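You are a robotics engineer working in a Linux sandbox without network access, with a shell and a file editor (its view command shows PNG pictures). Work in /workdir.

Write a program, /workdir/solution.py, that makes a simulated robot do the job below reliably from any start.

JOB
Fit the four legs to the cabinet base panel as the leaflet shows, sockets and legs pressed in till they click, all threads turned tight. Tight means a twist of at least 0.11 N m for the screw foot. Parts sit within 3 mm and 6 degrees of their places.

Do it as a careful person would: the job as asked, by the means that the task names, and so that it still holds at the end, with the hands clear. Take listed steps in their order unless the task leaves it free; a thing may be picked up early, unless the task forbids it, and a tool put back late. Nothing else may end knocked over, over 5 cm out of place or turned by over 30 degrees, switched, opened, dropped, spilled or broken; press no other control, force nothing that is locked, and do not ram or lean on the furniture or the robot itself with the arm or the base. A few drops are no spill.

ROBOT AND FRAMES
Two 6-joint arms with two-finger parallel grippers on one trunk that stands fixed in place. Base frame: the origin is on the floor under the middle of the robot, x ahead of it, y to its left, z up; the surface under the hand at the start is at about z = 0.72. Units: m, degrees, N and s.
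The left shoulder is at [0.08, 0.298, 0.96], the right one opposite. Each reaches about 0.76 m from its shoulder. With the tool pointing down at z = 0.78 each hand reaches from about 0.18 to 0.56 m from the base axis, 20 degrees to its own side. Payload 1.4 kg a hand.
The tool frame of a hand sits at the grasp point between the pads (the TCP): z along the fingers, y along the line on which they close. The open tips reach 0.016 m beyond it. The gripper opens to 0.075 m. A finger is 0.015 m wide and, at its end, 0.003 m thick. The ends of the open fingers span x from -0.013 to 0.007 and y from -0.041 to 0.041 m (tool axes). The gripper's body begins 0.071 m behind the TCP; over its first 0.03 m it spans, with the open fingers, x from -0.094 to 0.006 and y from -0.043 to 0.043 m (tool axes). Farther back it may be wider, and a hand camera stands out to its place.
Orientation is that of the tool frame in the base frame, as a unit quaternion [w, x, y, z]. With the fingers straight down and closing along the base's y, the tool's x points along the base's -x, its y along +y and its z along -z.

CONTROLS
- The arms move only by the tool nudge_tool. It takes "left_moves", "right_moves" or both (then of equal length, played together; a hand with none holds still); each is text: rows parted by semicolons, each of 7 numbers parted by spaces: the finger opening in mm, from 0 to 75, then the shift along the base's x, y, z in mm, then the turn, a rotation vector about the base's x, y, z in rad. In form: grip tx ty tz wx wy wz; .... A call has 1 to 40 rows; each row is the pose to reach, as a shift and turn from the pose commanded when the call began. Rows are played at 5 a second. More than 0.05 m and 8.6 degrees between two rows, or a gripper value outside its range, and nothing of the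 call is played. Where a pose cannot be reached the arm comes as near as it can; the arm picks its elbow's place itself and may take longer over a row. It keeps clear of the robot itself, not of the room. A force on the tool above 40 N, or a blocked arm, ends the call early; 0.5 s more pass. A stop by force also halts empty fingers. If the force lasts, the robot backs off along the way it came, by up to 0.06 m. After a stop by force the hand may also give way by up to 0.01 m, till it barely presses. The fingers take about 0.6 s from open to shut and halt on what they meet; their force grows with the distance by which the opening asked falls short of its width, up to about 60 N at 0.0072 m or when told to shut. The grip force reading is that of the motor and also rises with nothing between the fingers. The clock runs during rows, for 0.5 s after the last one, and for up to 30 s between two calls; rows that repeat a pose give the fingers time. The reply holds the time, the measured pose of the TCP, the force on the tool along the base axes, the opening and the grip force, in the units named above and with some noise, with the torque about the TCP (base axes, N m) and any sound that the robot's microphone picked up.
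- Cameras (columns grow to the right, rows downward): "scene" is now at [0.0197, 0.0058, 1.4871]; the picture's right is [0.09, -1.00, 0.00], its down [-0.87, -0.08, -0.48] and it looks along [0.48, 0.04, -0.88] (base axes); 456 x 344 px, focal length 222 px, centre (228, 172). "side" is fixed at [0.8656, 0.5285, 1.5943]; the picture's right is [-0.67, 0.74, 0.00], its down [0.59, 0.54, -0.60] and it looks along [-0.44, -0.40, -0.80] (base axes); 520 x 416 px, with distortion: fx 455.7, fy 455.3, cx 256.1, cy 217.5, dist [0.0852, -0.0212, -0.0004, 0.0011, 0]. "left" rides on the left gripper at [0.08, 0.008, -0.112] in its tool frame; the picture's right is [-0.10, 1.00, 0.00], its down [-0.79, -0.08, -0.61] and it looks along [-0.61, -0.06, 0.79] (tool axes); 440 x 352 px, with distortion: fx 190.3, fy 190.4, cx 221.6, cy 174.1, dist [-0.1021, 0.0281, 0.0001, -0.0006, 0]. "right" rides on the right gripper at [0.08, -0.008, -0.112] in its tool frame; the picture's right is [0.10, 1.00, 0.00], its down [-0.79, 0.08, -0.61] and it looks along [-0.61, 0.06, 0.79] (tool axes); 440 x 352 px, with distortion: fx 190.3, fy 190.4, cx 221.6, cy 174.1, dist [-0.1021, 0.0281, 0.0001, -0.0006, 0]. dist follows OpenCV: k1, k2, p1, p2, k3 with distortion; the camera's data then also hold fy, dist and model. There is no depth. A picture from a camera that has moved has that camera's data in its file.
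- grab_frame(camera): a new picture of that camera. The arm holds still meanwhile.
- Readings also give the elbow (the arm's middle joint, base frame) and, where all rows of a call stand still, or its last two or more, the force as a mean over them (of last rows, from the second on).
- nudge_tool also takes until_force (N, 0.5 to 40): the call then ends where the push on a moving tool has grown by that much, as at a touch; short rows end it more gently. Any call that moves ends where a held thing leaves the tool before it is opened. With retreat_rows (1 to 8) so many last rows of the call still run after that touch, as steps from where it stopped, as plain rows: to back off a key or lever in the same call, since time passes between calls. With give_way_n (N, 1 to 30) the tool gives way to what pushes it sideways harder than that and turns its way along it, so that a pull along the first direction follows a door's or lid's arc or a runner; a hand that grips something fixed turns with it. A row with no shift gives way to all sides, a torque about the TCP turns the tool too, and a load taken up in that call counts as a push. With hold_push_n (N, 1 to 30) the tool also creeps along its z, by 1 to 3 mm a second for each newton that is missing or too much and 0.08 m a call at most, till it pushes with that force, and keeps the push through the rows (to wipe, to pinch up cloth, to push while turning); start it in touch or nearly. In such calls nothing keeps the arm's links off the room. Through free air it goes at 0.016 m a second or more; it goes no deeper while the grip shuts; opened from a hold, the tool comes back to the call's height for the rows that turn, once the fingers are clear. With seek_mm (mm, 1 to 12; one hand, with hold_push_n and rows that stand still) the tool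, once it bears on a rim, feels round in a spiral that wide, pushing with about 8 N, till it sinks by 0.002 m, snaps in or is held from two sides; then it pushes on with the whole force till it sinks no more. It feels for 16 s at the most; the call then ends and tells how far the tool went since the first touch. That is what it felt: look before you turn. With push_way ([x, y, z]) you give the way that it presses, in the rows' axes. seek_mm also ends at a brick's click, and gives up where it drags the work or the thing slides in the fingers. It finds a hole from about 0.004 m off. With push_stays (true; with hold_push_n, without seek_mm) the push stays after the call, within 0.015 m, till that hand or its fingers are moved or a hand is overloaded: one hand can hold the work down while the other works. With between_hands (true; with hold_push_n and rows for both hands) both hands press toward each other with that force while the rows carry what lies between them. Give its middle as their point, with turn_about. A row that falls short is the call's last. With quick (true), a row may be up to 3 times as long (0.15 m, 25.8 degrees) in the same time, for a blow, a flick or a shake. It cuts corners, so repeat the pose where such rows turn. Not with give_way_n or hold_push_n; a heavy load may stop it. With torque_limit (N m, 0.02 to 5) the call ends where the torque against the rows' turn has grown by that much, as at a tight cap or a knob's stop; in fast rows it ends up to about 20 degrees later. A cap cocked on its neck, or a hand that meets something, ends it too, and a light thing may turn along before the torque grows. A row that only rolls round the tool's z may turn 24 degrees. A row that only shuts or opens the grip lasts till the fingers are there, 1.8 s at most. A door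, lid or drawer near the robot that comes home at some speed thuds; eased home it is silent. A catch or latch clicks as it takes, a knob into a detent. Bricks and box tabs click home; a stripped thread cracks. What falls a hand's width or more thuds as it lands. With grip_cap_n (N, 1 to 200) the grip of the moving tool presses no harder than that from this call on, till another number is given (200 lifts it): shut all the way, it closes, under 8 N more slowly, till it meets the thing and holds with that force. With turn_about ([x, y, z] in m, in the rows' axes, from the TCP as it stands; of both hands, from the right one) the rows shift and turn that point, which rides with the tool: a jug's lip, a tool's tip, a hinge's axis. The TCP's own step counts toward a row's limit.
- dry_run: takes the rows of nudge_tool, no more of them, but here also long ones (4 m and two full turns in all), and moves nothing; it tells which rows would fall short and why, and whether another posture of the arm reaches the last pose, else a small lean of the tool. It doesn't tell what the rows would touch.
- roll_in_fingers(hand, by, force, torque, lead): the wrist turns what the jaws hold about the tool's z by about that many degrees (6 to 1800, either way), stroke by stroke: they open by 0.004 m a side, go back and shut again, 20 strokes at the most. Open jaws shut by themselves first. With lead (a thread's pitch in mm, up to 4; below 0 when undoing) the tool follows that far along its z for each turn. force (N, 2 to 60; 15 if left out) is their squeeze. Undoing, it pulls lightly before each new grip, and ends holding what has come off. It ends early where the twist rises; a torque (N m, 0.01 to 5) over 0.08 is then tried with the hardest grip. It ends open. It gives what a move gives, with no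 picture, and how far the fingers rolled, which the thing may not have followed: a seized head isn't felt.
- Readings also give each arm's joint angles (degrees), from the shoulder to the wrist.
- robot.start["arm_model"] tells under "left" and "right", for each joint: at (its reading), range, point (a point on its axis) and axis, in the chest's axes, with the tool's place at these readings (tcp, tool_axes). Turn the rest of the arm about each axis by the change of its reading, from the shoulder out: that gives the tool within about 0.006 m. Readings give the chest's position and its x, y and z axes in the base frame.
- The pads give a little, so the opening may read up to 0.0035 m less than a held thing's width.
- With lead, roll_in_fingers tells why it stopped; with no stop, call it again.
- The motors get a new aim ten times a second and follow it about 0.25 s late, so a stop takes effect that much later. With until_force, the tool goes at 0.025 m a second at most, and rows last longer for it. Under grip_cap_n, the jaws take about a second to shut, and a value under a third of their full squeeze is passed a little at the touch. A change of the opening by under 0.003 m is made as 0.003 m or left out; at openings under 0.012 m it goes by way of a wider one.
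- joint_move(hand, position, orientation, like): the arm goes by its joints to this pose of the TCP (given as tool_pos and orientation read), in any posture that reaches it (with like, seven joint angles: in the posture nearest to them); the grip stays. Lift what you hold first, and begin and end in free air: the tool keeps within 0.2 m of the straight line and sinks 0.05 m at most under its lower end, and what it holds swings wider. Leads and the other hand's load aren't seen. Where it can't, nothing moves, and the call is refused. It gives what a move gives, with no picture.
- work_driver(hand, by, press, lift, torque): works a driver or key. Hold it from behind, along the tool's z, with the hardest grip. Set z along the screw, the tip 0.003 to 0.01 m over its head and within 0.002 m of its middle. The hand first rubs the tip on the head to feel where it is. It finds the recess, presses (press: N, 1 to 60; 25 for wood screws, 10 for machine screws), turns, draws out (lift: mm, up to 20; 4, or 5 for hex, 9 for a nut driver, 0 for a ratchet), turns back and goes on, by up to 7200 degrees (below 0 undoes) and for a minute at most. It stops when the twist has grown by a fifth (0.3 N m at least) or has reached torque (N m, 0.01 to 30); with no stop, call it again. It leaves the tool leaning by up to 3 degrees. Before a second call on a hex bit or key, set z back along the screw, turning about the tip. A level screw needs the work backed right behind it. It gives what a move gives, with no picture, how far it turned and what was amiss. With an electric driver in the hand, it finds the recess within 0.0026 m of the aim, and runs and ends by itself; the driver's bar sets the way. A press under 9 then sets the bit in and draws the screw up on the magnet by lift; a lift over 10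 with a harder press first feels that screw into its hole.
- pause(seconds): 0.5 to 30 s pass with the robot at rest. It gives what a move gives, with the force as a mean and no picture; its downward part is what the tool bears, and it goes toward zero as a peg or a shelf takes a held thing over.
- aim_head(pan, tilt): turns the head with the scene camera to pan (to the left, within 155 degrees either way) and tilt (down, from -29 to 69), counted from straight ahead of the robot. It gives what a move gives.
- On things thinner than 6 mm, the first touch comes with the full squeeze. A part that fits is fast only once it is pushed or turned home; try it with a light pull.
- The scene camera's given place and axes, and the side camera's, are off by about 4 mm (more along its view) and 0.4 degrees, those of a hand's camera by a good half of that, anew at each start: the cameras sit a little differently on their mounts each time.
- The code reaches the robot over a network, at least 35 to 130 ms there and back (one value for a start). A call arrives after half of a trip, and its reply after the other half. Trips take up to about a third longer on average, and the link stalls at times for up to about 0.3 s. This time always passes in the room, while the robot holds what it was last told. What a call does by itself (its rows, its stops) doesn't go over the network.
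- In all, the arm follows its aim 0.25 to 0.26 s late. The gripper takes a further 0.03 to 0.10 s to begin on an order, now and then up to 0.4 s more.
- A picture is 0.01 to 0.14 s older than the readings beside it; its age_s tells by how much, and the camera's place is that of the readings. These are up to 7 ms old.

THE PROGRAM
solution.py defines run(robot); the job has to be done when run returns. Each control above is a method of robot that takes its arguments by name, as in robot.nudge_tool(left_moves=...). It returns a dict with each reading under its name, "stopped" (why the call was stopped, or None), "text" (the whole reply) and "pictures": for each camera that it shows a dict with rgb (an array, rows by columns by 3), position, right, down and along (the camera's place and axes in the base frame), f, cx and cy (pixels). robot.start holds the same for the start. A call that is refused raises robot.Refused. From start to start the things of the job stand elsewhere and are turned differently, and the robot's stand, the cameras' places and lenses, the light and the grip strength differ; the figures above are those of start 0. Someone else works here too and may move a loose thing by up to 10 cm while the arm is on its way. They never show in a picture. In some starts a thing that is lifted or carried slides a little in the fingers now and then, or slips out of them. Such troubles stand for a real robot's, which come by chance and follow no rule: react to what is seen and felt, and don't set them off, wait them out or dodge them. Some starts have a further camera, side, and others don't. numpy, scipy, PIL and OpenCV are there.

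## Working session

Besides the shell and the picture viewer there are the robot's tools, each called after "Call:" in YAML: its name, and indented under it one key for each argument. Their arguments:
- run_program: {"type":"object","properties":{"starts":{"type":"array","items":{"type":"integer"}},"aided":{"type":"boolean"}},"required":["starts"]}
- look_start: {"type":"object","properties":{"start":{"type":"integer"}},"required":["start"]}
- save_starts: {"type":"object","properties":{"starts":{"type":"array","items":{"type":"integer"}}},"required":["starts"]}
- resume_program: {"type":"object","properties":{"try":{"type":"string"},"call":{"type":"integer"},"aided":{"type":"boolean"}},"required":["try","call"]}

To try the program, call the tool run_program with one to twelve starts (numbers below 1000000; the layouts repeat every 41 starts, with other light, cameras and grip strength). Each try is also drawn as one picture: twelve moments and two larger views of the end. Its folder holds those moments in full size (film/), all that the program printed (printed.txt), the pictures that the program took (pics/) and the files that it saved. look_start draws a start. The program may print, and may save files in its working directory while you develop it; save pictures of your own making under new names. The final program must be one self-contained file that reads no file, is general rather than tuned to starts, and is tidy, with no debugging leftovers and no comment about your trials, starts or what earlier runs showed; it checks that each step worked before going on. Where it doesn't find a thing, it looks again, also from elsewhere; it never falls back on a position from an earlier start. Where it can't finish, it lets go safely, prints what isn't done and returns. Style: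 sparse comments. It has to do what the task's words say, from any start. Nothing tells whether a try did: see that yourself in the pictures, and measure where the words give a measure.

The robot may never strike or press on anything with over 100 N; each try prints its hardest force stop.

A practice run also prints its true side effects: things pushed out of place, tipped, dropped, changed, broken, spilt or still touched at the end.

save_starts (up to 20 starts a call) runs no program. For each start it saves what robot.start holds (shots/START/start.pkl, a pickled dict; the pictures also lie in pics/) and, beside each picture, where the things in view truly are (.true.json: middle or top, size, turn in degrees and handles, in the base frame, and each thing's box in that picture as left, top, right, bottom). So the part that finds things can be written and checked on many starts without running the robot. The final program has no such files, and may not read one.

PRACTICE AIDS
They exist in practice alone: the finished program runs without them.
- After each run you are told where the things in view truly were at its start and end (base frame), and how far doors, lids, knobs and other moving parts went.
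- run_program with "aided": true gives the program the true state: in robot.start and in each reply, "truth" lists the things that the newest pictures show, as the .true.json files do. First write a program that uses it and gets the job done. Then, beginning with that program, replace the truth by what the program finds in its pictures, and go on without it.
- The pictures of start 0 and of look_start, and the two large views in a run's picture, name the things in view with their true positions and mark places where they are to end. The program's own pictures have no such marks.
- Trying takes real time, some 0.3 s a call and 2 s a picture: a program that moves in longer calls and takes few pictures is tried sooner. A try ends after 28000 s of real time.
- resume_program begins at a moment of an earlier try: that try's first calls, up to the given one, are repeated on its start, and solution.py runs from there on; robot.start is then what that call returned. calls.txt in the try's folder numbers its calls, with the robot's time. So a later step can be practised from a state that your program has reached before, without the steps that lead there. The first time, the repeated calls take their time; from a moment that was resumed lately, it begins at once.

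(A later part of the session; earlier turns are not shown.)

```bash
cd /workdir; wc -l src/*.py; cat src/a_geom.py src/b_shapes.py
```

```text
  215 src/a_geom.py
  216 src/b_shapes.py
  242 src/c_view.py
  182 src/d_calib.py
  208 src/e_arm.py
   87 src/f_scan.py
   87 src/g_rig.py
  110 src/h_survey.py
  145 src/i_plan.py
  247 src/j_hands.py
   71 src/k_job.py
 1810 total
"""Fit four sockets, four legs and four screw feet to the cabinet base panel."""
from itertools import permutations

import cv2
import numpy as np

RAD = np.pi / 180
UP = np.array([0.0, 0.0, 1.0])


# ---------------------------------------------------------------- geometry

def unit(v):
    return v / np.maximum(np.linalg.norm(v, axis=-1, keepdims=True), 1e-12)


def dot(a, b):
    return (a * b).sum(-1)


def turn(w):
    """Rotation matrices of rotation vectors."""
    w = np.asarray(w, float)
    angle = np.linalg.norm(w, axis=-1)[..., None, None]
    k = np.cross(np.eye(3), unit(w)[..., None, :])
    return np.eye(3) + np.sin(angle) * k + (1 - np.cos(angle)) * (k @ k)


def rotvec(R):
    return cv2.Rodrigues(np.ascontiguousarray(R[:3, :3]))[0].ravel()


def frame(R=np.eye(3), p=(0.0, 0.0, 0.0)):
    R, p = np.asarray(R, float), np.asarray(p, float)
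    T = np.zeros(np.broadcast_shapes(R.shape[:-2], p.shape[:-1]) + (4, 4))
    T[..., :3, :3], T[..., :3, 3], T[..., 3, 3] = R, p, 1
    return T


def shift(x=0.0, y=0.0, z=0.0):
    return frame(p=np.stack(np.broadcast_arrays(x, y, z), -1))


def spin(angle, axis=2):
    return frame(turn(np.multiply.outer(angle, np.eye(3)[axis])))


def swing(w, point):
    """Turn by the rotation vector w about a point."""
    R = turn(w)
    return frame(R, point - (R @ np.asarray(point)[..., None])[..., 0])


def inv(T):
    R = np.swapaxes(T[..., :3, :3], -1, -2)
    return frame(R, -(R @ T[..., :3, 3:])[..., 0])


def rotate(T, P):
    return np.asarray(P, float) @ np.swapaxes(T[..., :3, :3], -1, -2)


def carry(T, P):
    P = np.asarray(P, float)
    return rotate(T, P) + (T[..., None, :3, 3] if P.ndim > 1 else T[..., :3, 3])


def nudged(T, x):
    """T shifted by x[:3] and turned in place by x[3:], both in the outer axes."""
    return frame(turn(x[..., 3:]) @ T[..., :3, :3], T[..., :3, 3] + x[..., :3])


def gap(A, B):
    """The six numbers that nudge A onto B."""
    return np.r_[B[:3, 3] - A[:3, 3], rotvec(B[:3, :3] @ A[:3, :3].T)]


def angle_between(a, b):
    return np.arccos(np.clip(dot(unit(a), unit(b)), -1, 1))


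def leaning(axis):
    """The least rotation that takes z onto the axis."""
    side = np.cross(UP, axis) + [1e-9, 0, 0]
    return turn(unit(side) * angle_between(UP, axis)[..., None])


def from_quaternion(q):
    q = unit(np.asarray(q, float))
    return turn(unit(q[1:]) * 2 * np.arctan2(np.linalg.norm(q[1:]), q[0]))


def ring(n):
    a = np.arange(n) * 2 * np.pi / n
    return np.stack([np.cos(a), np.sin(a), 0 * a], 1)


def ball_of_axes(step, most):
    """Directions about step apart, up to the angle most from upright."""
    out = [UP[None]]
    for lean in np.arange(step, most + 1e-6, step):
        around = ring(max(1, round(2 * np.pi * np.sin(lean) / step)))
        out.append(np.sin(lean) * around + np.cos(lean) * UP)
    return np.vstack(out)


class Solid:
    """A cylinder (half has one number) or box (two) between two heights of its own frame."""

    def __init__(self, half, low, high, at=(0.0, 0.0), flare=0.0):
        self.round, self.flare = np.isscalar(half), flare
        self.half = np.array([half, half] if self.round else half, float)
        self.middle = np.array([*at, (low + high) / 2])
        self.size = np.r_[self.half, (high - low) / 2]

    def distance(self, P):
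        d = np.abs(P - self.middle)
        if self.round:
            d = np.stack([np.hypot(d[..., 0], d[..., 1]), d[..., 2]], -1) - self.size[1:]
        else:
            d = d - self.size
        return np.linalg.norm(np.maximum(d, 0), axis=-1) + np.minimum(d.max(-1), 0)

    def hides(self, P, eye, slack=0.0):
        """Whether the solid, shrunk by slack, lies between the points and the eye."""
        o, d, size = P - self.middle, eye - P + 1e-12, self.size - slack
        a, b = (-size - o) / d, (size - o) / d
        near = np.maximum(np.minimum(a, b).max(-1), 0)
        far = np.minimum(np.maximum(a, b).min(-1), 1)
        if self.round:
            o, d = o[..., :2], d[..., :2]
            dd = dot(d, d)
            mid = -dot(o, d) / dd
            reach = mid ** 2 - (dot(o, o) - size[0] ** 2) / dd
            root = np.sqrt(np.maximum(reach, 0))
            near, far = np.maximum(near, mid - root), np.minimum(far, mid + root)
        return near < far

    def corners(self):
        around = ring(16) if self.round else np.array([[1, 1, 0], [1, -1, 0], [-1, -1, 0], [-1, 1, 0]])
        return np.vstack([(around + s * UP) * self.size for s in (-1, 1)]) + self.middle


# ---------------------------------------------------------------- arm model

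class Chain:
    """Closed-form kinematics. Joints: heading, shoulder, elbow, pitch, side bend, roll."""

    LIMITS = np.array([[-140, -80, 30, -84, -80, -114], [140, 110, 170, 84, 80, 114]]) * RAD

    def __init__(self, model, chest):
        point, axis = np.array(model['point']), unit(np.array(model['axis']) + 1e-12)
        at, tcp, axes = np.array(model['at']) * RAD, np.array(model['tcp']), np.array(model['tool_axes'])
        self.base = np.array([point[0, 0], point[0, 1], point[1, 2]]) + chest
        self.offset = np.linalg.norm((point[1] - point[0])[:2])
        upper, fore = point[3] - point[1], point[4] - point[3]
        self.upper, self.fore = np.linalg.norm(upper), np.linalg.norm(fore)
        self.crook = at[3] - angle_between(upper, fore)
        wrist = point[5] + axis[5] * dot(point[6] - point[5], axis[5])
        self.neck = np.linalg.norm(wrist - point[4])
        self.reach = axes @ (tcp - wrist) * [1, 0, 1]

    def forward(self, q):
        """Tool pose, and a point and the axis of each joint."""
        head, shoulder, elbow, pitch, bend, roll = np.moveaxis(q, -1, 0)[..., None]
        out = np.concatenate([np.cos(head), np.sin(head), 0 * head], -1)
        side = np.cross(UP, out)

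        def way(a):
            return np.sin(a) * out + np.cos(a) * UP

        s = self.base + self.offset * out
        e = s + self.upper * way(shoulder)
        f = e + self.fore * way(shoulder + elbow - self.crook)
        d = way(shoulder + elbow + pitch)
        w = f + self.neck * d
        z = np.cos(bend) * d + np.sin(bend) * side
        x0 = np.cross(side, d)
        x = np.cos(roll) * x0 + np.sin(roll) * np.cross(z, x0)
        R = np.stack([x, np.cross(z, x), z], -1)
        points = np.stack([self.base + 0 * s, s, e, f, w, w], -2)
        axes = np.stack([UP + 0 * s, side, side, side, -x0, z], -2)
        return frame(R, w + R @ self.reach), points, axes

    def inverse(self, T):
        R = T[..., :3, :3]
        x, z = R[..., 0], R[..., 2]
        w = T[..., :3, 3] - R @ self.reach - self.base
        out = unit(w * [1, 1, 0])
        side = np.cross(UP, out)
        slope = np.arctan2(-dot(z, out), -z[..., 2]) + np.pi
        r = dot(w, out) - self.offset - self.neck * np.sin(slope)
        h = w[..., 2] - self.neck * np.cos(slope)
        cos = (r * r + h * h - self.upper ** 2 - self.fore ** 2) / (2 * self.upper * self.fore)
        fold = np.arccos(np.clip(cos, -1, 1))
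        shoulder = np.arctan2(r, h) - np.arctan2(self.fore * np.sin(fold), self.upper + self.fore * np.cos(fold))
        elbow = fold + self.crook
        x0 = np.cross(side, np.sin(slope)[..., None] * out + np.cos(slope)[..., None] * UP)
        roll = np.arctan2(dot(x, np.cross(z, x0)), dot(x, x0))
        return np.stack([np.arctan2(w[..., 1], w[..., 0]), shoulder, elbow, slope - shoulder - elbow,
                         np.arcsin(np.clip(dot(z, side), -1, 1)), roll], -1)

    def slack(self, q):
        """Angle to the nearest joint limit; below zero the pose is out of reach."""
        return np.minimum(q - self.LIMITS[0], self.LIMITS[1] - q).min(-1)

    def gravity(self, T, points, axes):
        """Rough weight moment at each joint, N m."""
        centres = [(points[..., 1, :] + points[..., 2, :]) / 2, (points[..., 2, :] + points[..., 3, :]) / 2,
                   points[..., 3, :], points[..., 4, :], carry(T, [-0.03, 0, -0.1])]
        moment = 0
        for k, (weight, centre) in enumerate(zip((13, 10, 5, 4, 8), centres)):
            lever = np.cross(centre[..., None, :] - points, -UP)
            moment = moment + weight * dot(lever, axes) * (np.arange(6) <= k + 1)
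        return moment


# ---------------------------------------------------------------- shapes

# How an edge shows: weights of the rise in (grey, red less blue) going outward; zeros for either way.
ANY, DARK_INSIDE, DARK_OUTSIDE, WOOD_INSIDE = (0, 0), (1, 0), (-1, 0), (-0.4, -1)


def loop(points, z, cap, hole=False):
    """Samples of a closed rim: place, tangent, the normals of its two faces, and whether it rims a hole."""
    P = points + z * UP
    tangent = unit(np.roll(P, -1, 0) - np.roll(P, 1, 0))
    wall = np.cross(tangent, UP) * (-1 if hole else 1)
    return P, tangent, np.tile(cap * UP, (len(P), 1)), wall, np.full(len(P), hole)


def rounded_box(a, b, corner, step):
    fine = ring(720)[:, :2]
    path = np.sign(fine + 1e-9) * [a - corner, b - corner] + corner * fine
    path = np.vstack([path, path[:1]])
    along = np.r_[0, np.cumsum(np.linalg.norm(np.diff(path, axis=0), axis=1))]
    at = np.linspace(0, along[-1], round(along[-1] / step), endpoint=False)
    return np.stack([np.interp(at, along, path[:, 0]), np.interp(at, along, path[:, 1]), 0 * at], 1)


class Shape:
    """A rigid thing with its origin in the middle of its top face and z up."""

    def __init__(self, name, solids, rims, outline):
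        self.name, self.solids, self.outline = name, solids, outline
        self.rims = [np.concatenate(column) for column in zip(*rims)]
        self.corners = np.vstack([s.corners() for s in solids])
        self.surface = np.vstack([np.linspace(*np.split(s.corners(), 2), int(s.size[2] / 0.008) + 2).reshape(-1, 3) for s in solids])
        self.length = -self.corners[:, 2].min()
        self.middle = -self.length / 2 * UP
        self.radius = np.linalg.norm(self.corners - self.middle, axis=1).max()

    def distance(self, P):
        return np.min([s.distance(P) for s in self.solids], 0)

    def hides(self, P, eye, slack=0.0):
        return np.any([s.hides(P, eye, slack) for s in self.solids], 0)

    def edges(self, eye):
        """Edge samples seen from eye (..., 3): place, tangent, outward direction, style and weight."""
        eye = eye[..., None, :]
        P, tangent, cap, wall, hole = (a + np.zeros(eye.shape[:-2] + a.shape) for a in self.rims)
        top = dot(cap, unit(eye - P)) > 0.08
        seen = np.where(hole > 0, top, top | (dot(wall, eye - P) > 0))
        bulge = wall + cap * (1 - hole[..., None])
        for s in (s for s in self.solids if s.round and s.size[2] > 0.004):
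            n = max(2, round(2 * s.size[2] / 0.0025))
            heights = s.middle + np.outer((np.arange(n) + 0.5) / n * 2 - 1, UP) * s.size
            toward = (eye - s.middle) * [1, 1, 0]
            cos = np.minimum(s.size[0] / np.linalg.norm(toward + 1e-9, axis=-1, keepdims=True), 1)
            for side in (-1, 1):
                out = cos * unit(toward) + side * np.sqrt(1 - cos ** 2) * np.cross(UP, unit(toward)) + 0 * heights
                flank = heights + (s.size[0] + s.flare * (s.middle[2] + s.size[2] - heights[:, 2:])) * out
                P, tangent = np.concatenate([P, flank], -2), np.concatenate([tangent, UP - s.flare * out], -2)
                bulge, hole = np.concatenate([bulge, out], -2), np.concatenate([hole, 0 * out[..., 0]], -1)
                seen = np.concatenate([seen, (cos < 1)[..., 0] & np.ones(n, bool)], -1)
        ray = unit(eye - P)
        across = np.cross(tangent, ray)
        outward = unit(across) * np.where(dot(across, bulge) < 0, -1, 1)[..., None]
        seen &= ~self.hides(P + 0.0004 * outward * (1 - hole[..., None]) + 0.001 * ray, eye, 0.0003)
        rim = (hole == 0) & ~self.hides(P + 0.001 * outward - 0.2 * ray, eye)
        style = np.where((hole > 0)[..., None], DARK_OUTSIDE, np.where(rim[..., None], self.outline, ANY))
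        weight = seen * np.linalg.norm(across, axis=-1) * np.where(rim | (hole > 0), 1, 0.5)
        return P, tangent, outward, style, weight


CUP, CUP_BORE, CUP_DEPTH, PLATE_UNDER, DOWEL = 0.0203, 0.0174, 0.0236, 0.0276, 0.016
TUBE, TUBE_BORE, LEG_LENGTH = 0.016, 0.0125, 0.085
DISC, DISC_THICK, STEM, FOOT_LENGTH = 0.024, 0.012, 0.010, 0.034


def make_shapes():
    plate = rounded_box(0.0278, 0.0228, 0.0082, 0.0025)
    dowels = [(-DOWEL, 0), (DOWEL, 0)]
    socket = Shape(
        'socket',
        [Solid(CUP, -CUP_DEPTH, 0, flare=0.03), Solid((0.028, 0.018), -PLATE_UNDER, -CUP_DEPTH),
         Solid((0.023, 0.023), -PLATE_UNDER, -CUP_DEPTH)] + [Solid(0.004, -0.038, -PLATE_UNDER, at) for at in dowels],
        [loop(CUP * ring(48), 0, 1), loop(CUP_BORE * ring(40), 0, 1, True), loop(plate, -CUP_DEPTH, 1),
         loop(plate, -PLATE_UNDER, -1)] + [loop(0.004 * ring(10) + [*at, 0], -0.038, -1) for at in dowels],
        DARK_INSIDE)
    leg = Shape(
        'leg', [Solid(TUBE, -LEG_LENGTH, 0)],
        [loop(TUBE * ring(38), 0, 1), loop(TUBE_BORE * ring(30), 0, 1, True), loop(TUBE * ring(38), -LEG_LENGTH, -1)],
        ANY)
    lobes = ring(60) * (DISC - 0.0015 * np.abs(np.sin(np.arange(60) * np.pi / 5)))[:, None]
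    foot = Shape(
        'foot', [Solid(DISC - 0.001, -DISC_THICK, 0), Solid(STEM, -FOOT_LENGTH, -DISC_THICK)],
        [loop(lobes, 0, 1), loop(lobes, -DISC_THICK, -1), loop(STEM * ring(28), -FOOT_LENGTH, -1)],
        DARK_INSIDE)
    return socket, leg, foot


SOCKET, LEG, FOOT = make_shapes()


class Slab(Shape):
    """The panel or a parts board, with pairs of dowel holes around the given seats."""

    def __init__(self, name, half, thick, seats, outline):
        self.half, self.seats = np.array(half), np.array([[*s, 0] for s in seats])
        holes = [loop(0.004 * ring(8) + seat + [d, 0, 0], 0, 1, True) for seat in self.seats for d in (-DOWEL, DOWEL)]
        super().__init__(name, [Solid(half, -thick, 0)], [loop(rounded_box(*half, 0.0002, 0.006), 0, 1)] + holes, outline)

    def edges(self, eye):
        P, tangent, _, wall, hole = self.rims
        style = np.where(hole[:, None], DARK_OUTSIDE, self.outline)
        straight = np.abs(tangent).max(1) > 0.999
        return P, tangent, wall, style, (hole | straight) * 1.0


PANEL = Slab('panel', (0.18, 0.11), 0.018, [(x, y) for x in (-0.13, 0.13) for y in (-0.062, 0.062)], DARK_OUTSIDE)
BOARD = Slab('board', (0.08, 0.13), 0.027, [(-0.04, -0.088), (0.04, -0.088)], WOOD_INSIDE)
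BOARD_SLOTS = [(shape, shift(x, y, z)) for x in (-0.04, 0.04)
               for shape, y, z in ((SOCKET, -0.088, PLATE_UNDER), (FOOT, 0, 0.014), (LEG, 0.088, 0.063))]
HOLE = {SOCKET: 0.0, LEG: 0.019, FOOT: 0.013}

# In the leaflet's order: a part's top over the panel once it is set in, and how deep it has gone in by then.
SET_HEIGHT = {SOCKET: 0.028, LEG: 0.090, FOOT: 0.113}
ENTRY = {SOCKET: 0.0104, LEG: 0.023, FOOT: 0.011}
WIDTH = {SOCKET: 2 * CUP, LEG: 2 * TUBE, FOOT: 2 * DISC}
LEAD, THREAD_TURNS = 0.003, 3

# A finger in slices, tool axes: z, x of its near and far edge, thickness.
FINGER = np.array([[0.016, 0.004, -0.008, 0.003], [0.004, 0.004, -0.018, 0.006], [-0.010, 0.004, -0.029, 0.011],
                   [-0.047, 0.004, -0.062, 0.025], [-0.060, 0.004, -0.088, 0.027]])


def finger_edges(opening):
    """The outer and inner outline of both fingers as the hand's camera sees them, in the tool frame."""
    lines = (([5, 4.1, 14], [5, 7.0, -2], 8, 1), ([5, 5.5, -2], [5, 20.9, -40], 16, 1), ([-8, 0.1, 14], [-50, 2.1, -35], 20, -1))
    edges = []
    for side in (-1, 1):
        for first, last, n, outward in lines:
            P = (np.linspace(first, last, n) / 1000 + [0, opening / 2, 0]) * [1, side, 1]
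            edges.append((P, unit(np.gradient(P, axis=0)), np.tile([0, outward * side, 0], (n, 1)),
                          np.tile(DARK_INSIDE, (n, 1)), np.ones(n)))
    return [np.concatenate(column) for column in zip(*edges)]


def finger_slices(opening, side, slices=FINGER):
    return np.array([[[x, side * (opening / 2 + y), z] for x in (near, far) for y in (0, thick)]
                     for z, near, far, thick in slices])


def hand_points(opening):
    """Points that outline the fingers, the hand's body, its camera and the wrist."""
    zs = np.array([0.016, 0.010, 0.004, -0.004, -0.012, -0.022, -0.034, -0.047, -0.060])
    slices = np.stack([np.interp(-zs, -FINGER[:, 0], FINGER[:, k]) for k in range(4)], 1)
    fingers = np.vstack([finger_slices(opening, side, slices) for side in (-1, 1)])
    between = [fingers[:, :2] * f + fingers[:, 2:] * (1 - f) for f in (0.33, 0.67)]
    body = [[x, y, z] for x in (0.006, -0.025, -0.06, -0.094) for y in (-0.05, -0.017, 0.017, 0.05) for z in (-0.06, -0.09)]
    camera = [[x, y, z] for x in (0.066, 0.104) for y in (-0.024, 0, 0.024) for z in (-0.102, -0.14)] + [[0.035, 0, -0.115]]
    wrist = [0.04 * ring(8) + [-0.044, 0, z] for z in (-0.12, -0.16, -0.2)] + [0.045 * ring(6) + [-0.085, 0, -0.14]]
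    return np.vstack([a.reshape(-1, 3) for a in (fingers, *between)] + [body, camera] + wrist)


class Body:
    def __init__(self, shape, pose):
        self.shape, self.pose = shape, pose

    @property
    def middle(self):
        return carry(self.pose, self.shape.middle)

    @property
    def axis(self):
        return self.pose[:3, 2]

    @property
    def plumb(self):
        return abs(self.axis[2]) > np.cos(0.6 * RAD)

    @property
    def surface(self):
        return carry(self.pose, self.shape.surface)

    def distance(self, P):
        T = self.pose
        return self.shape.distance((P - T[:3, 3]) @ T[:3, :3])

    def hides(self, P, eye, slack=0.0):
        T = self.pose
        return self.shape.hides((P - T[:3, 3]) @ T[:3, :3], (eye - T[:3, 3]) @ T[:3, :3], slack)

    def edges(self, eye):
        T = self.pose
        P, tangent, outward, style, weight = self.shape.edges(carry(inv(T), eye))
        seen = weight > 0.1
        return carry(T, P[seen]), rotate(T, tangent[seen]), rotate(T, outward[seen]), style[seen], weight[seen]


class Part(Body):
    """A body whose pose follows the slab that it rides on, or else the table."""

    def __init__(self, shape, pose, calibration, slab=None, seat=None):
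        self.calibration, self.slab, self.seat = calibration, slab, seat
        self.turned, self.fast = 0.0, False
        super().__init__(shape, pose)

    @property
    def base(self):
        return shift(z=self.calibration.table) if self.slab is None else self.calibration.slab(self.slab).pose

    @property
    def pose(self):
        return self.base @ self.local

    @pose.setter
    def pose(self, pose):
        self.local = inv(self.base) @ pose
```

```bash
cd /workdir; cat src/c_view.py src/d_calib.py
```

```text
# ---------------------------------------------------------------- pictures

def camera_pose(picture):
    U, _, V = np.linalg.svd(np.array([picture['right'], picture['down'], picture['along']], float).T)
    return frame(U @ V, picture['position'])


def sample(image, q):
    flat = q.reshape(-1, q.shape[-2], 2).astype(np.float32)
    out = cv2.remap(image, flat[..., 0], flat[..., 1], cv2.INTER_CUBIC, borderMode=cv2.BORDER_REPLICATE)
    return out.reshape(q.shape[:-1] + image.shape[2:])


class View:
    """A picture with its camera's pose and the part of it that the gripper leaves free."""

    def __init__(self, picture):
        self.rgb = np.asarray(picture['rgb'], np.float32)[..., :3]
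        self.grey = self.rgb.mean(2)
        self.tones = np.dstack([self.grey, self.rgb[..., 0] - self.rgb[..., 2]])
        self.focal = np.array([picture['f'], picture.get('fy', picture['f'])], float)
        self.centre = np.array([picture['cx'], picture['cy']], float)
        self.dist = np.array(picture.get('dist', np.zeros(5)), float)
        self.pose = camera_pose(picture)
        self.free = np.zeros(self.grey.shape, np.uint8)
        self.free[3:-3, 3:-3] = 1
        self.held = []

    @property
    def eye(self):
        return self.pose[:3, 3]

    def pixels(self, P):
        c = (P - self.eye) @ self.pose[:3, :3]
        x, y = np.moveaxis(np.clip(c[..., :2] / np.maximum(c[..., 2:], 1e-3), -5, 5), -1, 0)
        k1, k2, p1, p2, k3 = self.dist
        r2 = x * x + y * y
        f = 1 + r2 * (k1 + r2 * (k2 + r2 * k3))
        return np.stack([x * f + 2 * p1 * x * y + p2 * (r2 + 2 * x * x),
                         y * f + 2 * p2 * x * y + p1 * (r2 + 2 * y * y)], -1) * self.focal + self.centre

    def shows(self, q):
        u, v = np.moveaxis(np.clip(np.round(q), 0, np.array(self.free.shape[::-1]) - 1).astype(int), -1, 0)
        return self.free[v, u] > 0

    def on_level(self, q, z):
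        """Where the rays of these pixels meet a level plane."""
        K = np.array([[self.focal[0], 0, self.centre[0]], [0, self.focal[1], self.centre[1]], [0, 0, 1]])
        flat = cv2.undistortPoints(np.asarray(q, float).reshape(-1, 1, 2), K, self.dist)[:, 0]
        ray = rotate(self.pose, np.c_[flat, np.ones(len(flat))])
        return self.eye + ray * (z - self.eye[2]) / np.minimum(ray[:, 2:], -1e-3)

    def cover(self, hulls):
        """Mask of the convex hulls of groups of points."""
        mask = np.zeros_like(self.free)
        for P in hulls:
            cv2.fillConvexPoly(mask, cv2.convexHull(np.round(self.pixels(P) * 8).astype(np.int32)), 1, shift=3)
        return mask

    def cover_body(self, body):
        return self.cover([carry(body.pose, s.corners()) for s in body.shape.solids])

    def block_gripper(self, tool, opening):
        hulls = [np.array([[x, y, z] for x in (0.004, -0.094) for y in (-0.052, 0.052) for z in (-0.056, -0.1)])]
        for side in (-1, 1):
            slices = finger_slices(opening, side)
            hulls += [np.vstack(pair) for pair in zip(slices, slices[1:])]
        mask = self.cover([carry(tool, P) for P in hulls])
        mask[np.flatnonzero(mask.any(1)).max() - 40:] = 1
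        self.free[cv2.dilate(mask, np.ones((5, 5), np.uint8)) > 0] = 0

    def normals(self, P, tangent, outward):
        q = self.pixels(P)
        n = unit(self.pixels(P + 1e-4 * tangent) - q)[..., ::-1] * [1, -1]
        return q, n * np.where(dot(self.pixels(P + 1e-4 * outward) - q, n) < 0, -1, 1)[..., None]

    def visible(self, edges, others):
        keep = self.shows(self.pixels(edges[0]))
        for body in others + self.held:
            keep &= ~body.hides(edges[0] + 0.003 * unit(self.eye - edges[0]), self.eye, -0.0005)
        return [a[keep] for a in edges]

    def match(self, edges, reach):
        """Look across each model edge for the one in the picture."""
        P, tangent, outward, style, weight = edges
        if not len(P):
            return Match(self, P, P[:, :2], P[:, :2], weight, weight)
        q, n = self.normals(P, tangent, outward)
        step = 0.25 if reach < 5 else 0.75
        span = round(0.75 / step)
        offsets = np.arange(-round(reach / step) - span, round(reach / step) + span + 1) * step
        line = q[:, None] + n[:, None] * offsets[:, None]
        along = (n[:, ::-1] * [1, -1])[:, None]
        profile = sum(sample(self.tones, line + k * along) for k in (-1, 0, 1)) / 3
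        rise, offsets = profile[:, 2 * span:] - profile[:, :-2 * span], offsets[span:-span]
        rise = np.where(style.any(1)[:, None], dot(rise, style[:, None]), np.hypot(rise[..., 0], 0.5 * rise[..., 1]))
        rise = rise / (2 + 0.02 * profile[:, span:-span, 0].min(1, keepdims=True))
        inner = rise[:, 1:-1]
        peak = (inner >= rise[:, :-2]) & (inner >= rise[:, 2:]) & self.shows(line[:, span + 1:-span - 1])
        merit = peak * np.sqrt(np.maximum(inner, 0)) * (1 - 0.5 * (offsets[1:-1] / reach) ** 2)
        rows, best = np.arange(len(P)), merit.argmax(1) + 1
        a, b, c = (rise[rows, best + k] for k in (-1, 0, 1))
        found = offsets[best] + step * np.clip(0.5 * (a - c) / np.minimum(a - 2 * b + c, -1e-6), -1, 1)
        strength = (merit.max(1) > 0) * np.clip(b / 2 - 0.3, 0, 1)
        return Match(self, P, n, q + n * found[:, None], weight, strength)


class Match:
    def __init__(self, view, P, normal, target, weight, strength):
        self.view, self.P, self.normal, self.target = view, P, normal, target
        self.weight, self.strength = weight, strength

    def misses(self, P):
        return dot(self.view.pixels(P) - self.target, self.normal)

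    def linear(self, P, pivot, scale):
        """Misses in pixels, their slopes for a nudge of the points about the pivot, and robust weights."""
        miss = self.misses(P)
        slope = np.stack([self.misses(P + 1e-5 * e) - miss for e in np.eye(3)], 1) / 1e-5
        weight = self.weight * self.strength / (1 + (miss / scale) ** 2) ** 2
        return miss, np.c_[slope, np.cross(P - pivot, slope)], weight

    def unswollen(self, P, pivot, scale):
        """The same, allowing for an outline that shows a little wider or narrower all round."""
        miss, J, w = self.linear(P, pivot, scale)
        part = (1 - (1 + w.sum() * (SWELL / EDGE_NOISE) ** 2) ** -0.5) * w / (w.sum() + 1e-9)
        return miss - part @ miss, J - part @ J, w

    def support(self, scale=0.8):
        """Summed weight of the samples that lie on an edge, and of all of them."""
        on = self.strength * np.exp(-0.5 * (self.misses(self.P) / scale) ** 2)
        return np.array([dot(self.weight, on), self.weight.sum()])


EDGE_NOISE, SWELL = 0.9, 0.3


def close_to(guess, across, height, tilt, spun=3 * RAD):
    return lambda pose: gap(guess, pose) / [across, across, height, tilt, tilt, spun]


def fit_body(body, views, others, prior=None, reaches=(4, 3, 2, 2)):
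    """Move the body onto its edges in the views. prior(pose) gives misses in units of their spread."""
    prior = prior or close_to(body.pose, 0.01, 0.01, 20 * RAD, 40 * RAD)
    for reach in reaches:
        matches = [v.match(v.visible(body.edges(v.eye), others), reach) for v in views]
        local = [carry(inv(body.pose), m.P) for m in matches]
        for scale in (reach / 1.5, reach / 2.5):
            miss = prior(body.pose)
            J = np.stack([prior(nudged(body.pose, 1e-5 * e)) - miss for e in np.eye(6)], 1) / 1e-5
            H, g = J.T @ J + np.diag([1e3] * 3 + [3] * 3), J.T @ miss
            for m, P in zip(matches, local):
                miss, J, w = m.unswollen(carry(body.pose, P), body.pose[:3, 3], scale)
                H, g = H + J.T @ (J * w[:, None]) / EDGE_NOISE ** 2, g + J.T @ (w * miss) / EDGE_NOISE ** 2
            body.pose = nudged(body.pose, -np.linalg.solve(H, g))
    return support(body, views, others)


def support(body, views, others):
    return sum(v.match(v.visible(body.edges(v.eye), others), 2).support() for v in views)


def share(held):
    """The part of an outline that was found, given its support."""
    return held[0] / max(held[1], 20)


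def true_mount(picture, mount, opening):
    """The camera's pose in the tool frame, corrected by where it sees the fingers."""
    view, (P, *rest) = View(picture), finger_edges(opening)
    view.pose, offset = mount, np.zeros(3)
    for reach in (10, 7, 4, 3, 2):
        match = view.match([P + offset] + rest, reach)
        for scale in (reach / 1.5, reach / 3):
            miss, J, w = match.linear(P + offset, offset, scale)
            J = J[:, :3]
            offset -= np.linalg.solve(J.T @ (J * w[:, None]) + np.eye(3) / 0.004 ** 2, J.T @ (w * miss) + offset / 0.004 ** 2)
    return shift(*-offset) @ mount


def edge_maps(view, blur):
    """For 16 directions, how well each pixel passes for a signed edge, then for an edge of either sign."""
    tones = cv2.GaussianBlur(view.tones, (0, 0), blur)
    gx, gy = (cv2.Sobel(tones, cv2.CV_32F, *d) / 8 for d in ((1, 0), (0, 1)))
    floor = (1 + 0.015 * tones[..., 0]) ** 2
    grey = np.sqrt(gx[..., 0] ** 2 + gy[..., 0] ** 2 + floor)
    both = np.sqrt(grey ** 2 + 0.25 * (gx[..., 1] ** 2 + gy[..., 1] ** 2))
    signed, either = [], []
    for c, s, _ in ring(16):
        rise = c * gx + s * gy
        signed.append(np.maximum(rise[..., 0] / grey, 0) ** 4)
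        either.append((np.hypot(rise[..., 0], 0.5 * rise[..., 1]) / both) ** 4)
    maps = np.array(signed + either, np.float32) - np.repeat([0.25, 0.3], 16).astype(np.float32)[:, None, None]
    return maps * view.free


def search_body(shape, rotations, views, others, middle, extent, keep):
    """Try the shape in all these rotations with its middle around a point; the best distinct poses."""
    steps = [np.arange(-e, e + 1e-6, 0.002) for e in extent]
    places = middle + np.stack(np.meshgrid(*steps), -1).reshape(-1, 3)
    poses = frame(rotations, middle - rotations @ shape.middle)
    total = np.zeros((len(poses), len(places)), np.float32)
    for view in views:
        if not hasattr(view, 'maps'):
            view.maps = edge_maps(view, 1.0)
        scale = view.focal[0] / np.linalg.norm(middle - view.eye)
        cell = max(1, round(0.002 * scale))
        slide = np.round((view.pixels(places) - view.pixels(middle)) / cell).astype(int)
        low, size = slide.min(0), np.ptp(slide, axis=0) + 1
        P, tangent, outward, style, weight = shape.edges(carry(inv(poses), view.eye))
        best = np.argsort(-weight * (1 + np.arange(weight.shape[1]) % 2), 1)[:, :int((weight > 0).sum(1).max() * 0.6)]
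        P, tangent, outward, style, weight = (a[np.arange(len(poses))[:, None], best]
                                              for a in (P, tangent, outward, style, weight))
        P = carry(poses, P)
        q, n = view.normals(P, rotate(poses, tangent), rotate(poses, outward))
        for body in others + view.held:
            if body.distance(middle) < 0.08:
                weight = weight * ~body.hides(P, view.eye, 0.004)
        heading = np.arctan2(n[..., 1], n[..., 0]) + np.pi * (style[..., 0] < 0)
        kind = np.round(heading / (np.pi / 8)).astype(int) % 16 + 16 * ~style.any(-1)
        pad = 40 + int(np.abs(slide).max())
        maps = np.pad(view.maps[:, ::cell, ::cell], ((0, 0), (pad, pad), (pad, pad)))
        windows = np.lib.stride_tricks.sliding_window_view(maps, size[::-1], (1, 2))
        at = np.clip(np.round(q / cell).astype(int) + low + pad, 0, np.array(windows.shape[2:0:-1]) - 1)
        index = (slide[:, 1] - low[1]) * size[0] + slide[:, 0] - low[0]
        for i, w in enumerate(weight.astype(np.float32)):
            total[i] += (w @ windows[kind[i], at[i, :, 1], at[i, :, 0]].reshape(len(w), -1))[index]
    poses[:, :3, 3] += places[total.argmax(1)] - middle
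    found = []
    for i in np.argsort(-total.max(1)):
        if all(unlike(shape, poses[i], other.pose) for other in found):
            found.append(Body(shape, poses[i]))
        if len(found) == keep:
            break
    return found


def unlike(shape, A, B, distance=0.008, angle=20 * RAD):
    twisted = shape is SOCKET and abs(dot(A[:3, 0], B[:3, 0])) < np.cos(1.3 * angle)
    return twisted or np.linalg.norm(A[:3, 3] - B[:3, 3]) > distance or angle_between(A[:3, 2], B[:3, 2]) > angle


# ---------------------------------------------------------------- calibration

class Calibration:
    """One Gaussian estimate of the table's height, the three slabs' places and the errors of head and arms.

    An arm's error is: mount (6), joint offsets (6), sag (6), tool (6) and a rest that fades as it moves (6).
    """

    HEAD, ARMS = slice(10, 16), {'left': slice(16, 46), 'right': slice(46, 76)}
    REST = np.repeat([0.0008, 0.15 * RAD], 3)
    SHAPES = (PANEL, BOARD, BOARD)

    def __init__(self, table):
        arm = np.r_[np.repeat([0.003, 0.7 * RAD], 3), np.array([0.6, 0.6, 0.8, 3, 3, 3]) * RAD,
                    np.array([0.05, 0.1, 0.15, 0.5, 0.5, 0.5]) * RAD, np.repeat([0.0015, 0.3 * RAD], 3), self.REST]
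        spread = np.r_[0.002, np.zeros(9), np.repeat([0.004, 0.4 * RAD], 3), arm, arm]
        self.x, self.cov = np.zeros(76), np.diag(spread ** 2)
        self.x[0] = table
        self.known = [False] * 3

    @property
    def table(self):
        return self.x[0]

    def slab(self, i):
        x, y, yaw = self.x[1 + 3 * i:4 + 3 * i]
        c, s, z = np.cos(yaw), np.sin(yaw), self.table + self.SHAPES[i].length
        return Body(self.SHAPES[i], np.array([[c, -s, 0, x], [s, c, 0, y], [0, 0, 1, z], [0, 0, 0, 1]]))

    def slabs(self):
        return [self.slab(i) for i in range(3) if self.known[i]]

    def loosen(self, i, distance, angle):
        k = np.arange(1 + 3 * i, 4 + 3 * i)
        self.cov[k, k] += np.array([distance, distance, angle]) ** 2

    def place_slab(self, i, place):
        self.x[1 + 3 * i:4 + 3 * i], self.known[i] = place, True
        self.loosen(i, 0.008, 3 * RAD)

    def fade(self, side, travel):
        k = np.arange(self.ARMS[side].stop - 6, self.ARMS[side].stop)
        keep = np.exp(-travel / 0.15)
        self.x[k] *= keep
        self.cov[k] *= keep
        self.cov[:, k] *= keep
        self.cov[k, k] += (1 - keep ** 2) * self.REST ** 2

    def jolt(self, side, times=2):
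        """Allow for the arm having been bent by a load."""
        k = np.arange(self.ARMS[side].stop - 6, self.ARMS[side].stop)
        self.cov[k, k] += (times * self.REST) ** 2

    def true_pose(self, side, chain, read):
        e = self.x[self.ARMS[side]]
        _, points, axes = chain.forward(chain.inverse(read))
        slip = e[6:12] + e[12:18] * chain.gravity(read, points, axes)
        links = swing(axes * slip[..., None], points)
        T = read @ nudged(np.eye(4), e[18:24])
        for i in range(5, -1, -1):
            T = links[..., i, :, :] @ T
        return nudged(shift(*e[:3]) @ swing(e[3:6], chain.base) @ T, e[24:])

    def read_pose(self, side, chain, true):
        read = true
        for _ in range(3):
            read = true @ inv(self.true_pose(side, chain, read)) @ read
        return read

    def arm_slopes(self, side, chain, read, pivot):
        """How the state nudges the hand about the pivot."""
        def about(points, axes):
            return np.c_[np.cross(axes, pivot - points), axes].T

        _, points, axes = chain.forward(chain.inverse(read))
        R, p, eye, slide = read[:3, :3].T, read[:3, 3], np.eye(3), np.eye(6)[:, :3]
        joints = about(points, axes)
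        slopes = np.zeros((6, 76))
        slopes[:, self.ARMS[side]] = np.c_[slide, about(chain.base, eye), joints, joints * chain.gravity(read, points, axes),
                                           slide @ R.T, about(p, R), slide, about(p, eye)]
        return slopes

    def absorb(self, view, locate, slopes, others):
        """Fit the slabs, with the parts seated on the panel, in a view that locate() poses. Gives each slab's support."""
        def slab_slopes(i):
            moves = np.zeros((6, 76))
            moves[2, 0] = moves[0, 1 + 3 * i] = moves[1, 2 + 3 * i] = moves[5, 3 + 3 * i] = 1
            moves[:3, 3 + 3 * i] = np.cross(UP, pivot - self.slab(i).pose[:3, 3])
            return moves - slopes

        def matched(i, reach):
            pose = self.slab(i).pose
            edges = view.visible(self.slab(i).edges(view.eye), others + [self.slab(k) for k in used if k != i])
            if reach > 5:
                edges = [a[np.abs(carry(inv(pose), edges[0])[:, :2] / self.SHAPES[i].half).max(1) > 0.99] for a in edges]
            if i == 0:
                moved = pose @ inv(panel.pose)
                more = [(carry(moved, P), tangent, outward, style, 0.4 * weight) for P, tangent, outward, style, weight in riders]
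                edges = [np.concatenate(column) for column in zip(edges, *more)]
            return view.match(edges, reach)

        def descend(start, reaches):
            self.x = start
            for reach in reaches:
                locate()
                matches = {i: matched(i, reach) for i in used}
                local = {i: carry(inv(self.slab(i).pose), matches[i].P) for i in used}
                for scale in (reach / 2, reach / 4):
                    H, g = np.zeros((76, 76)), np.zeros(76)
                    for i, m in matches.items():
                        miss, J, w = m.linear(carry(self.slab(i).pose, local[i]), pivot, scale)
                        J, w = J @ slab_slopes(i), w / max(EDGE_NOISE, scale) ** 2
                        H, g = H + J.T @ (J * w[:, None]), g + J.T @ (w * (J @ (self.x - prior) - miss))
                    cov = np.linalg.solve(np.eye(76) + self.cov @ H, self.cov)
                    self.x = prior + cov @ g
                    locate()
            held = {i: matched(i, 2).support() for i in used}
            return sum(held.values()), held, self.x, (cov + cov.T) / 2

        prior, pivot, panel = self.x.copy(), view.eye.copy(), self.slab(0)
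        riders = [view.visible(part.edges(view.eye), [panel] + [other for other in others if other is not part])
                  for part in others if part.seat is not None]
        used = [i for i in range(3) if self.known[i]]
        doubt = {}
        for i in used:
            m = matched(i, 2)
            J = m.linear(m.P, pivot, 1)[1] @ slab_slopes(i)
            if len(J) > 10:
                doubt[i] = np.sqrt(np.percentile(dot(J @ self.cov, J), 80))
        used = list(doubt)
        while used:
            widest = np.clip(3 * max(doubt[i] for i in used), 3, 27)
            reaches = [r for r in widest * 0.6 ** np.arange(6) if r > 2.5] + [2, 2]
            best = descend(prior, reaches)
            for k in range(8 if widest > 6 else 0):
                if best[0][0] < 0.7 * best[0][1]:
                    guess = np.random.default_rng(k).multivariate_normal(prior, self.cov, check_valid='ignore')
                    best = max(best, descend(guess, reaches), key=lambda b: b[0][0])
            share = {i: on / (total + 1e-6) for i, (on, total) in best[1].items()}
            worst = min(used, key=share.get)
            if share[worst] > 0.4:
                self.x, self.cov = best[2:]
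                locate()
                return {i: best[1].get(i, doubt[i]) for i in doubt}
            used.remove(worst)
            doubt[worst] = best[1][worst]
        self.x = prior
        locate()
        return doubt


def find_slabs(view, table):
    """Place and heading of the panel and the two boards in a picture of the whole table."""
    def best(shape, tone, taken):
        cell, centre = 0.004, np.array([0.48, 0.0])
        grid = np.stack(np.meshgrid(*[np.arange(-0.8, 0.8, cell)] * 2, indexing='ij'), -1)
        a, b = np.round(shape.half / cell).astype(int)
        found = (-np.inf, None)
        for yaw in np.arange(0, 180, 3) * RAD:
            P = grid @ turn(yaw * UP)[:2, :2].T + centre
            top = sample(tone, view.pixels(np.dstack([P, np.full(P.shape[:2], table + shape.length)])))
            along = [cv2.blur(top, (2 * b - 3, 2)), cv2.blur(top, (2, 2 * a - 3))]
            sides = np.array([np.roll(along[k], -s * (h - 2), k) - np.roll(along[k], -s * (h + 2), k)
                              for k, h in enumerate((a, b)) for s in (-1, 1)])
            score = np.sqrt(np.maximum(sides, 0)).sum(0) + 0.05 * cv2.blur(top, (2 * b, 2 * a))
            score[(np.abs(P - centre) > [0.22, 0.66]).any(-1)] = -np.inf
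            for place in taken:
                score[np.linalg.norm(P - place[:2], axis=-1) < 0.17] = -np.inf
            k = np.unravel_index(score.argmax(), score.shape)
            found = max(found, (score[k], np.r_[P[k], yaw]), key=lambda f: f[0])
        return found[1]

    colour = view.rgb.max(2) - view.rgb.min(2)
    places = [best(PANEL, view.grey - colour, [])]
    for _ in range(2):
        place = best(BOARD, view.tones[..., 1], places)
        if dot(place[:2] - places[0][:2], np.array([-np.sin(place[2]), np.cos(place[2])])) < 0:
            place[2] += np.pi
        places.append(place)
    return places[:1] + sorted(places[1:], key=lambda place: -place[1])
```

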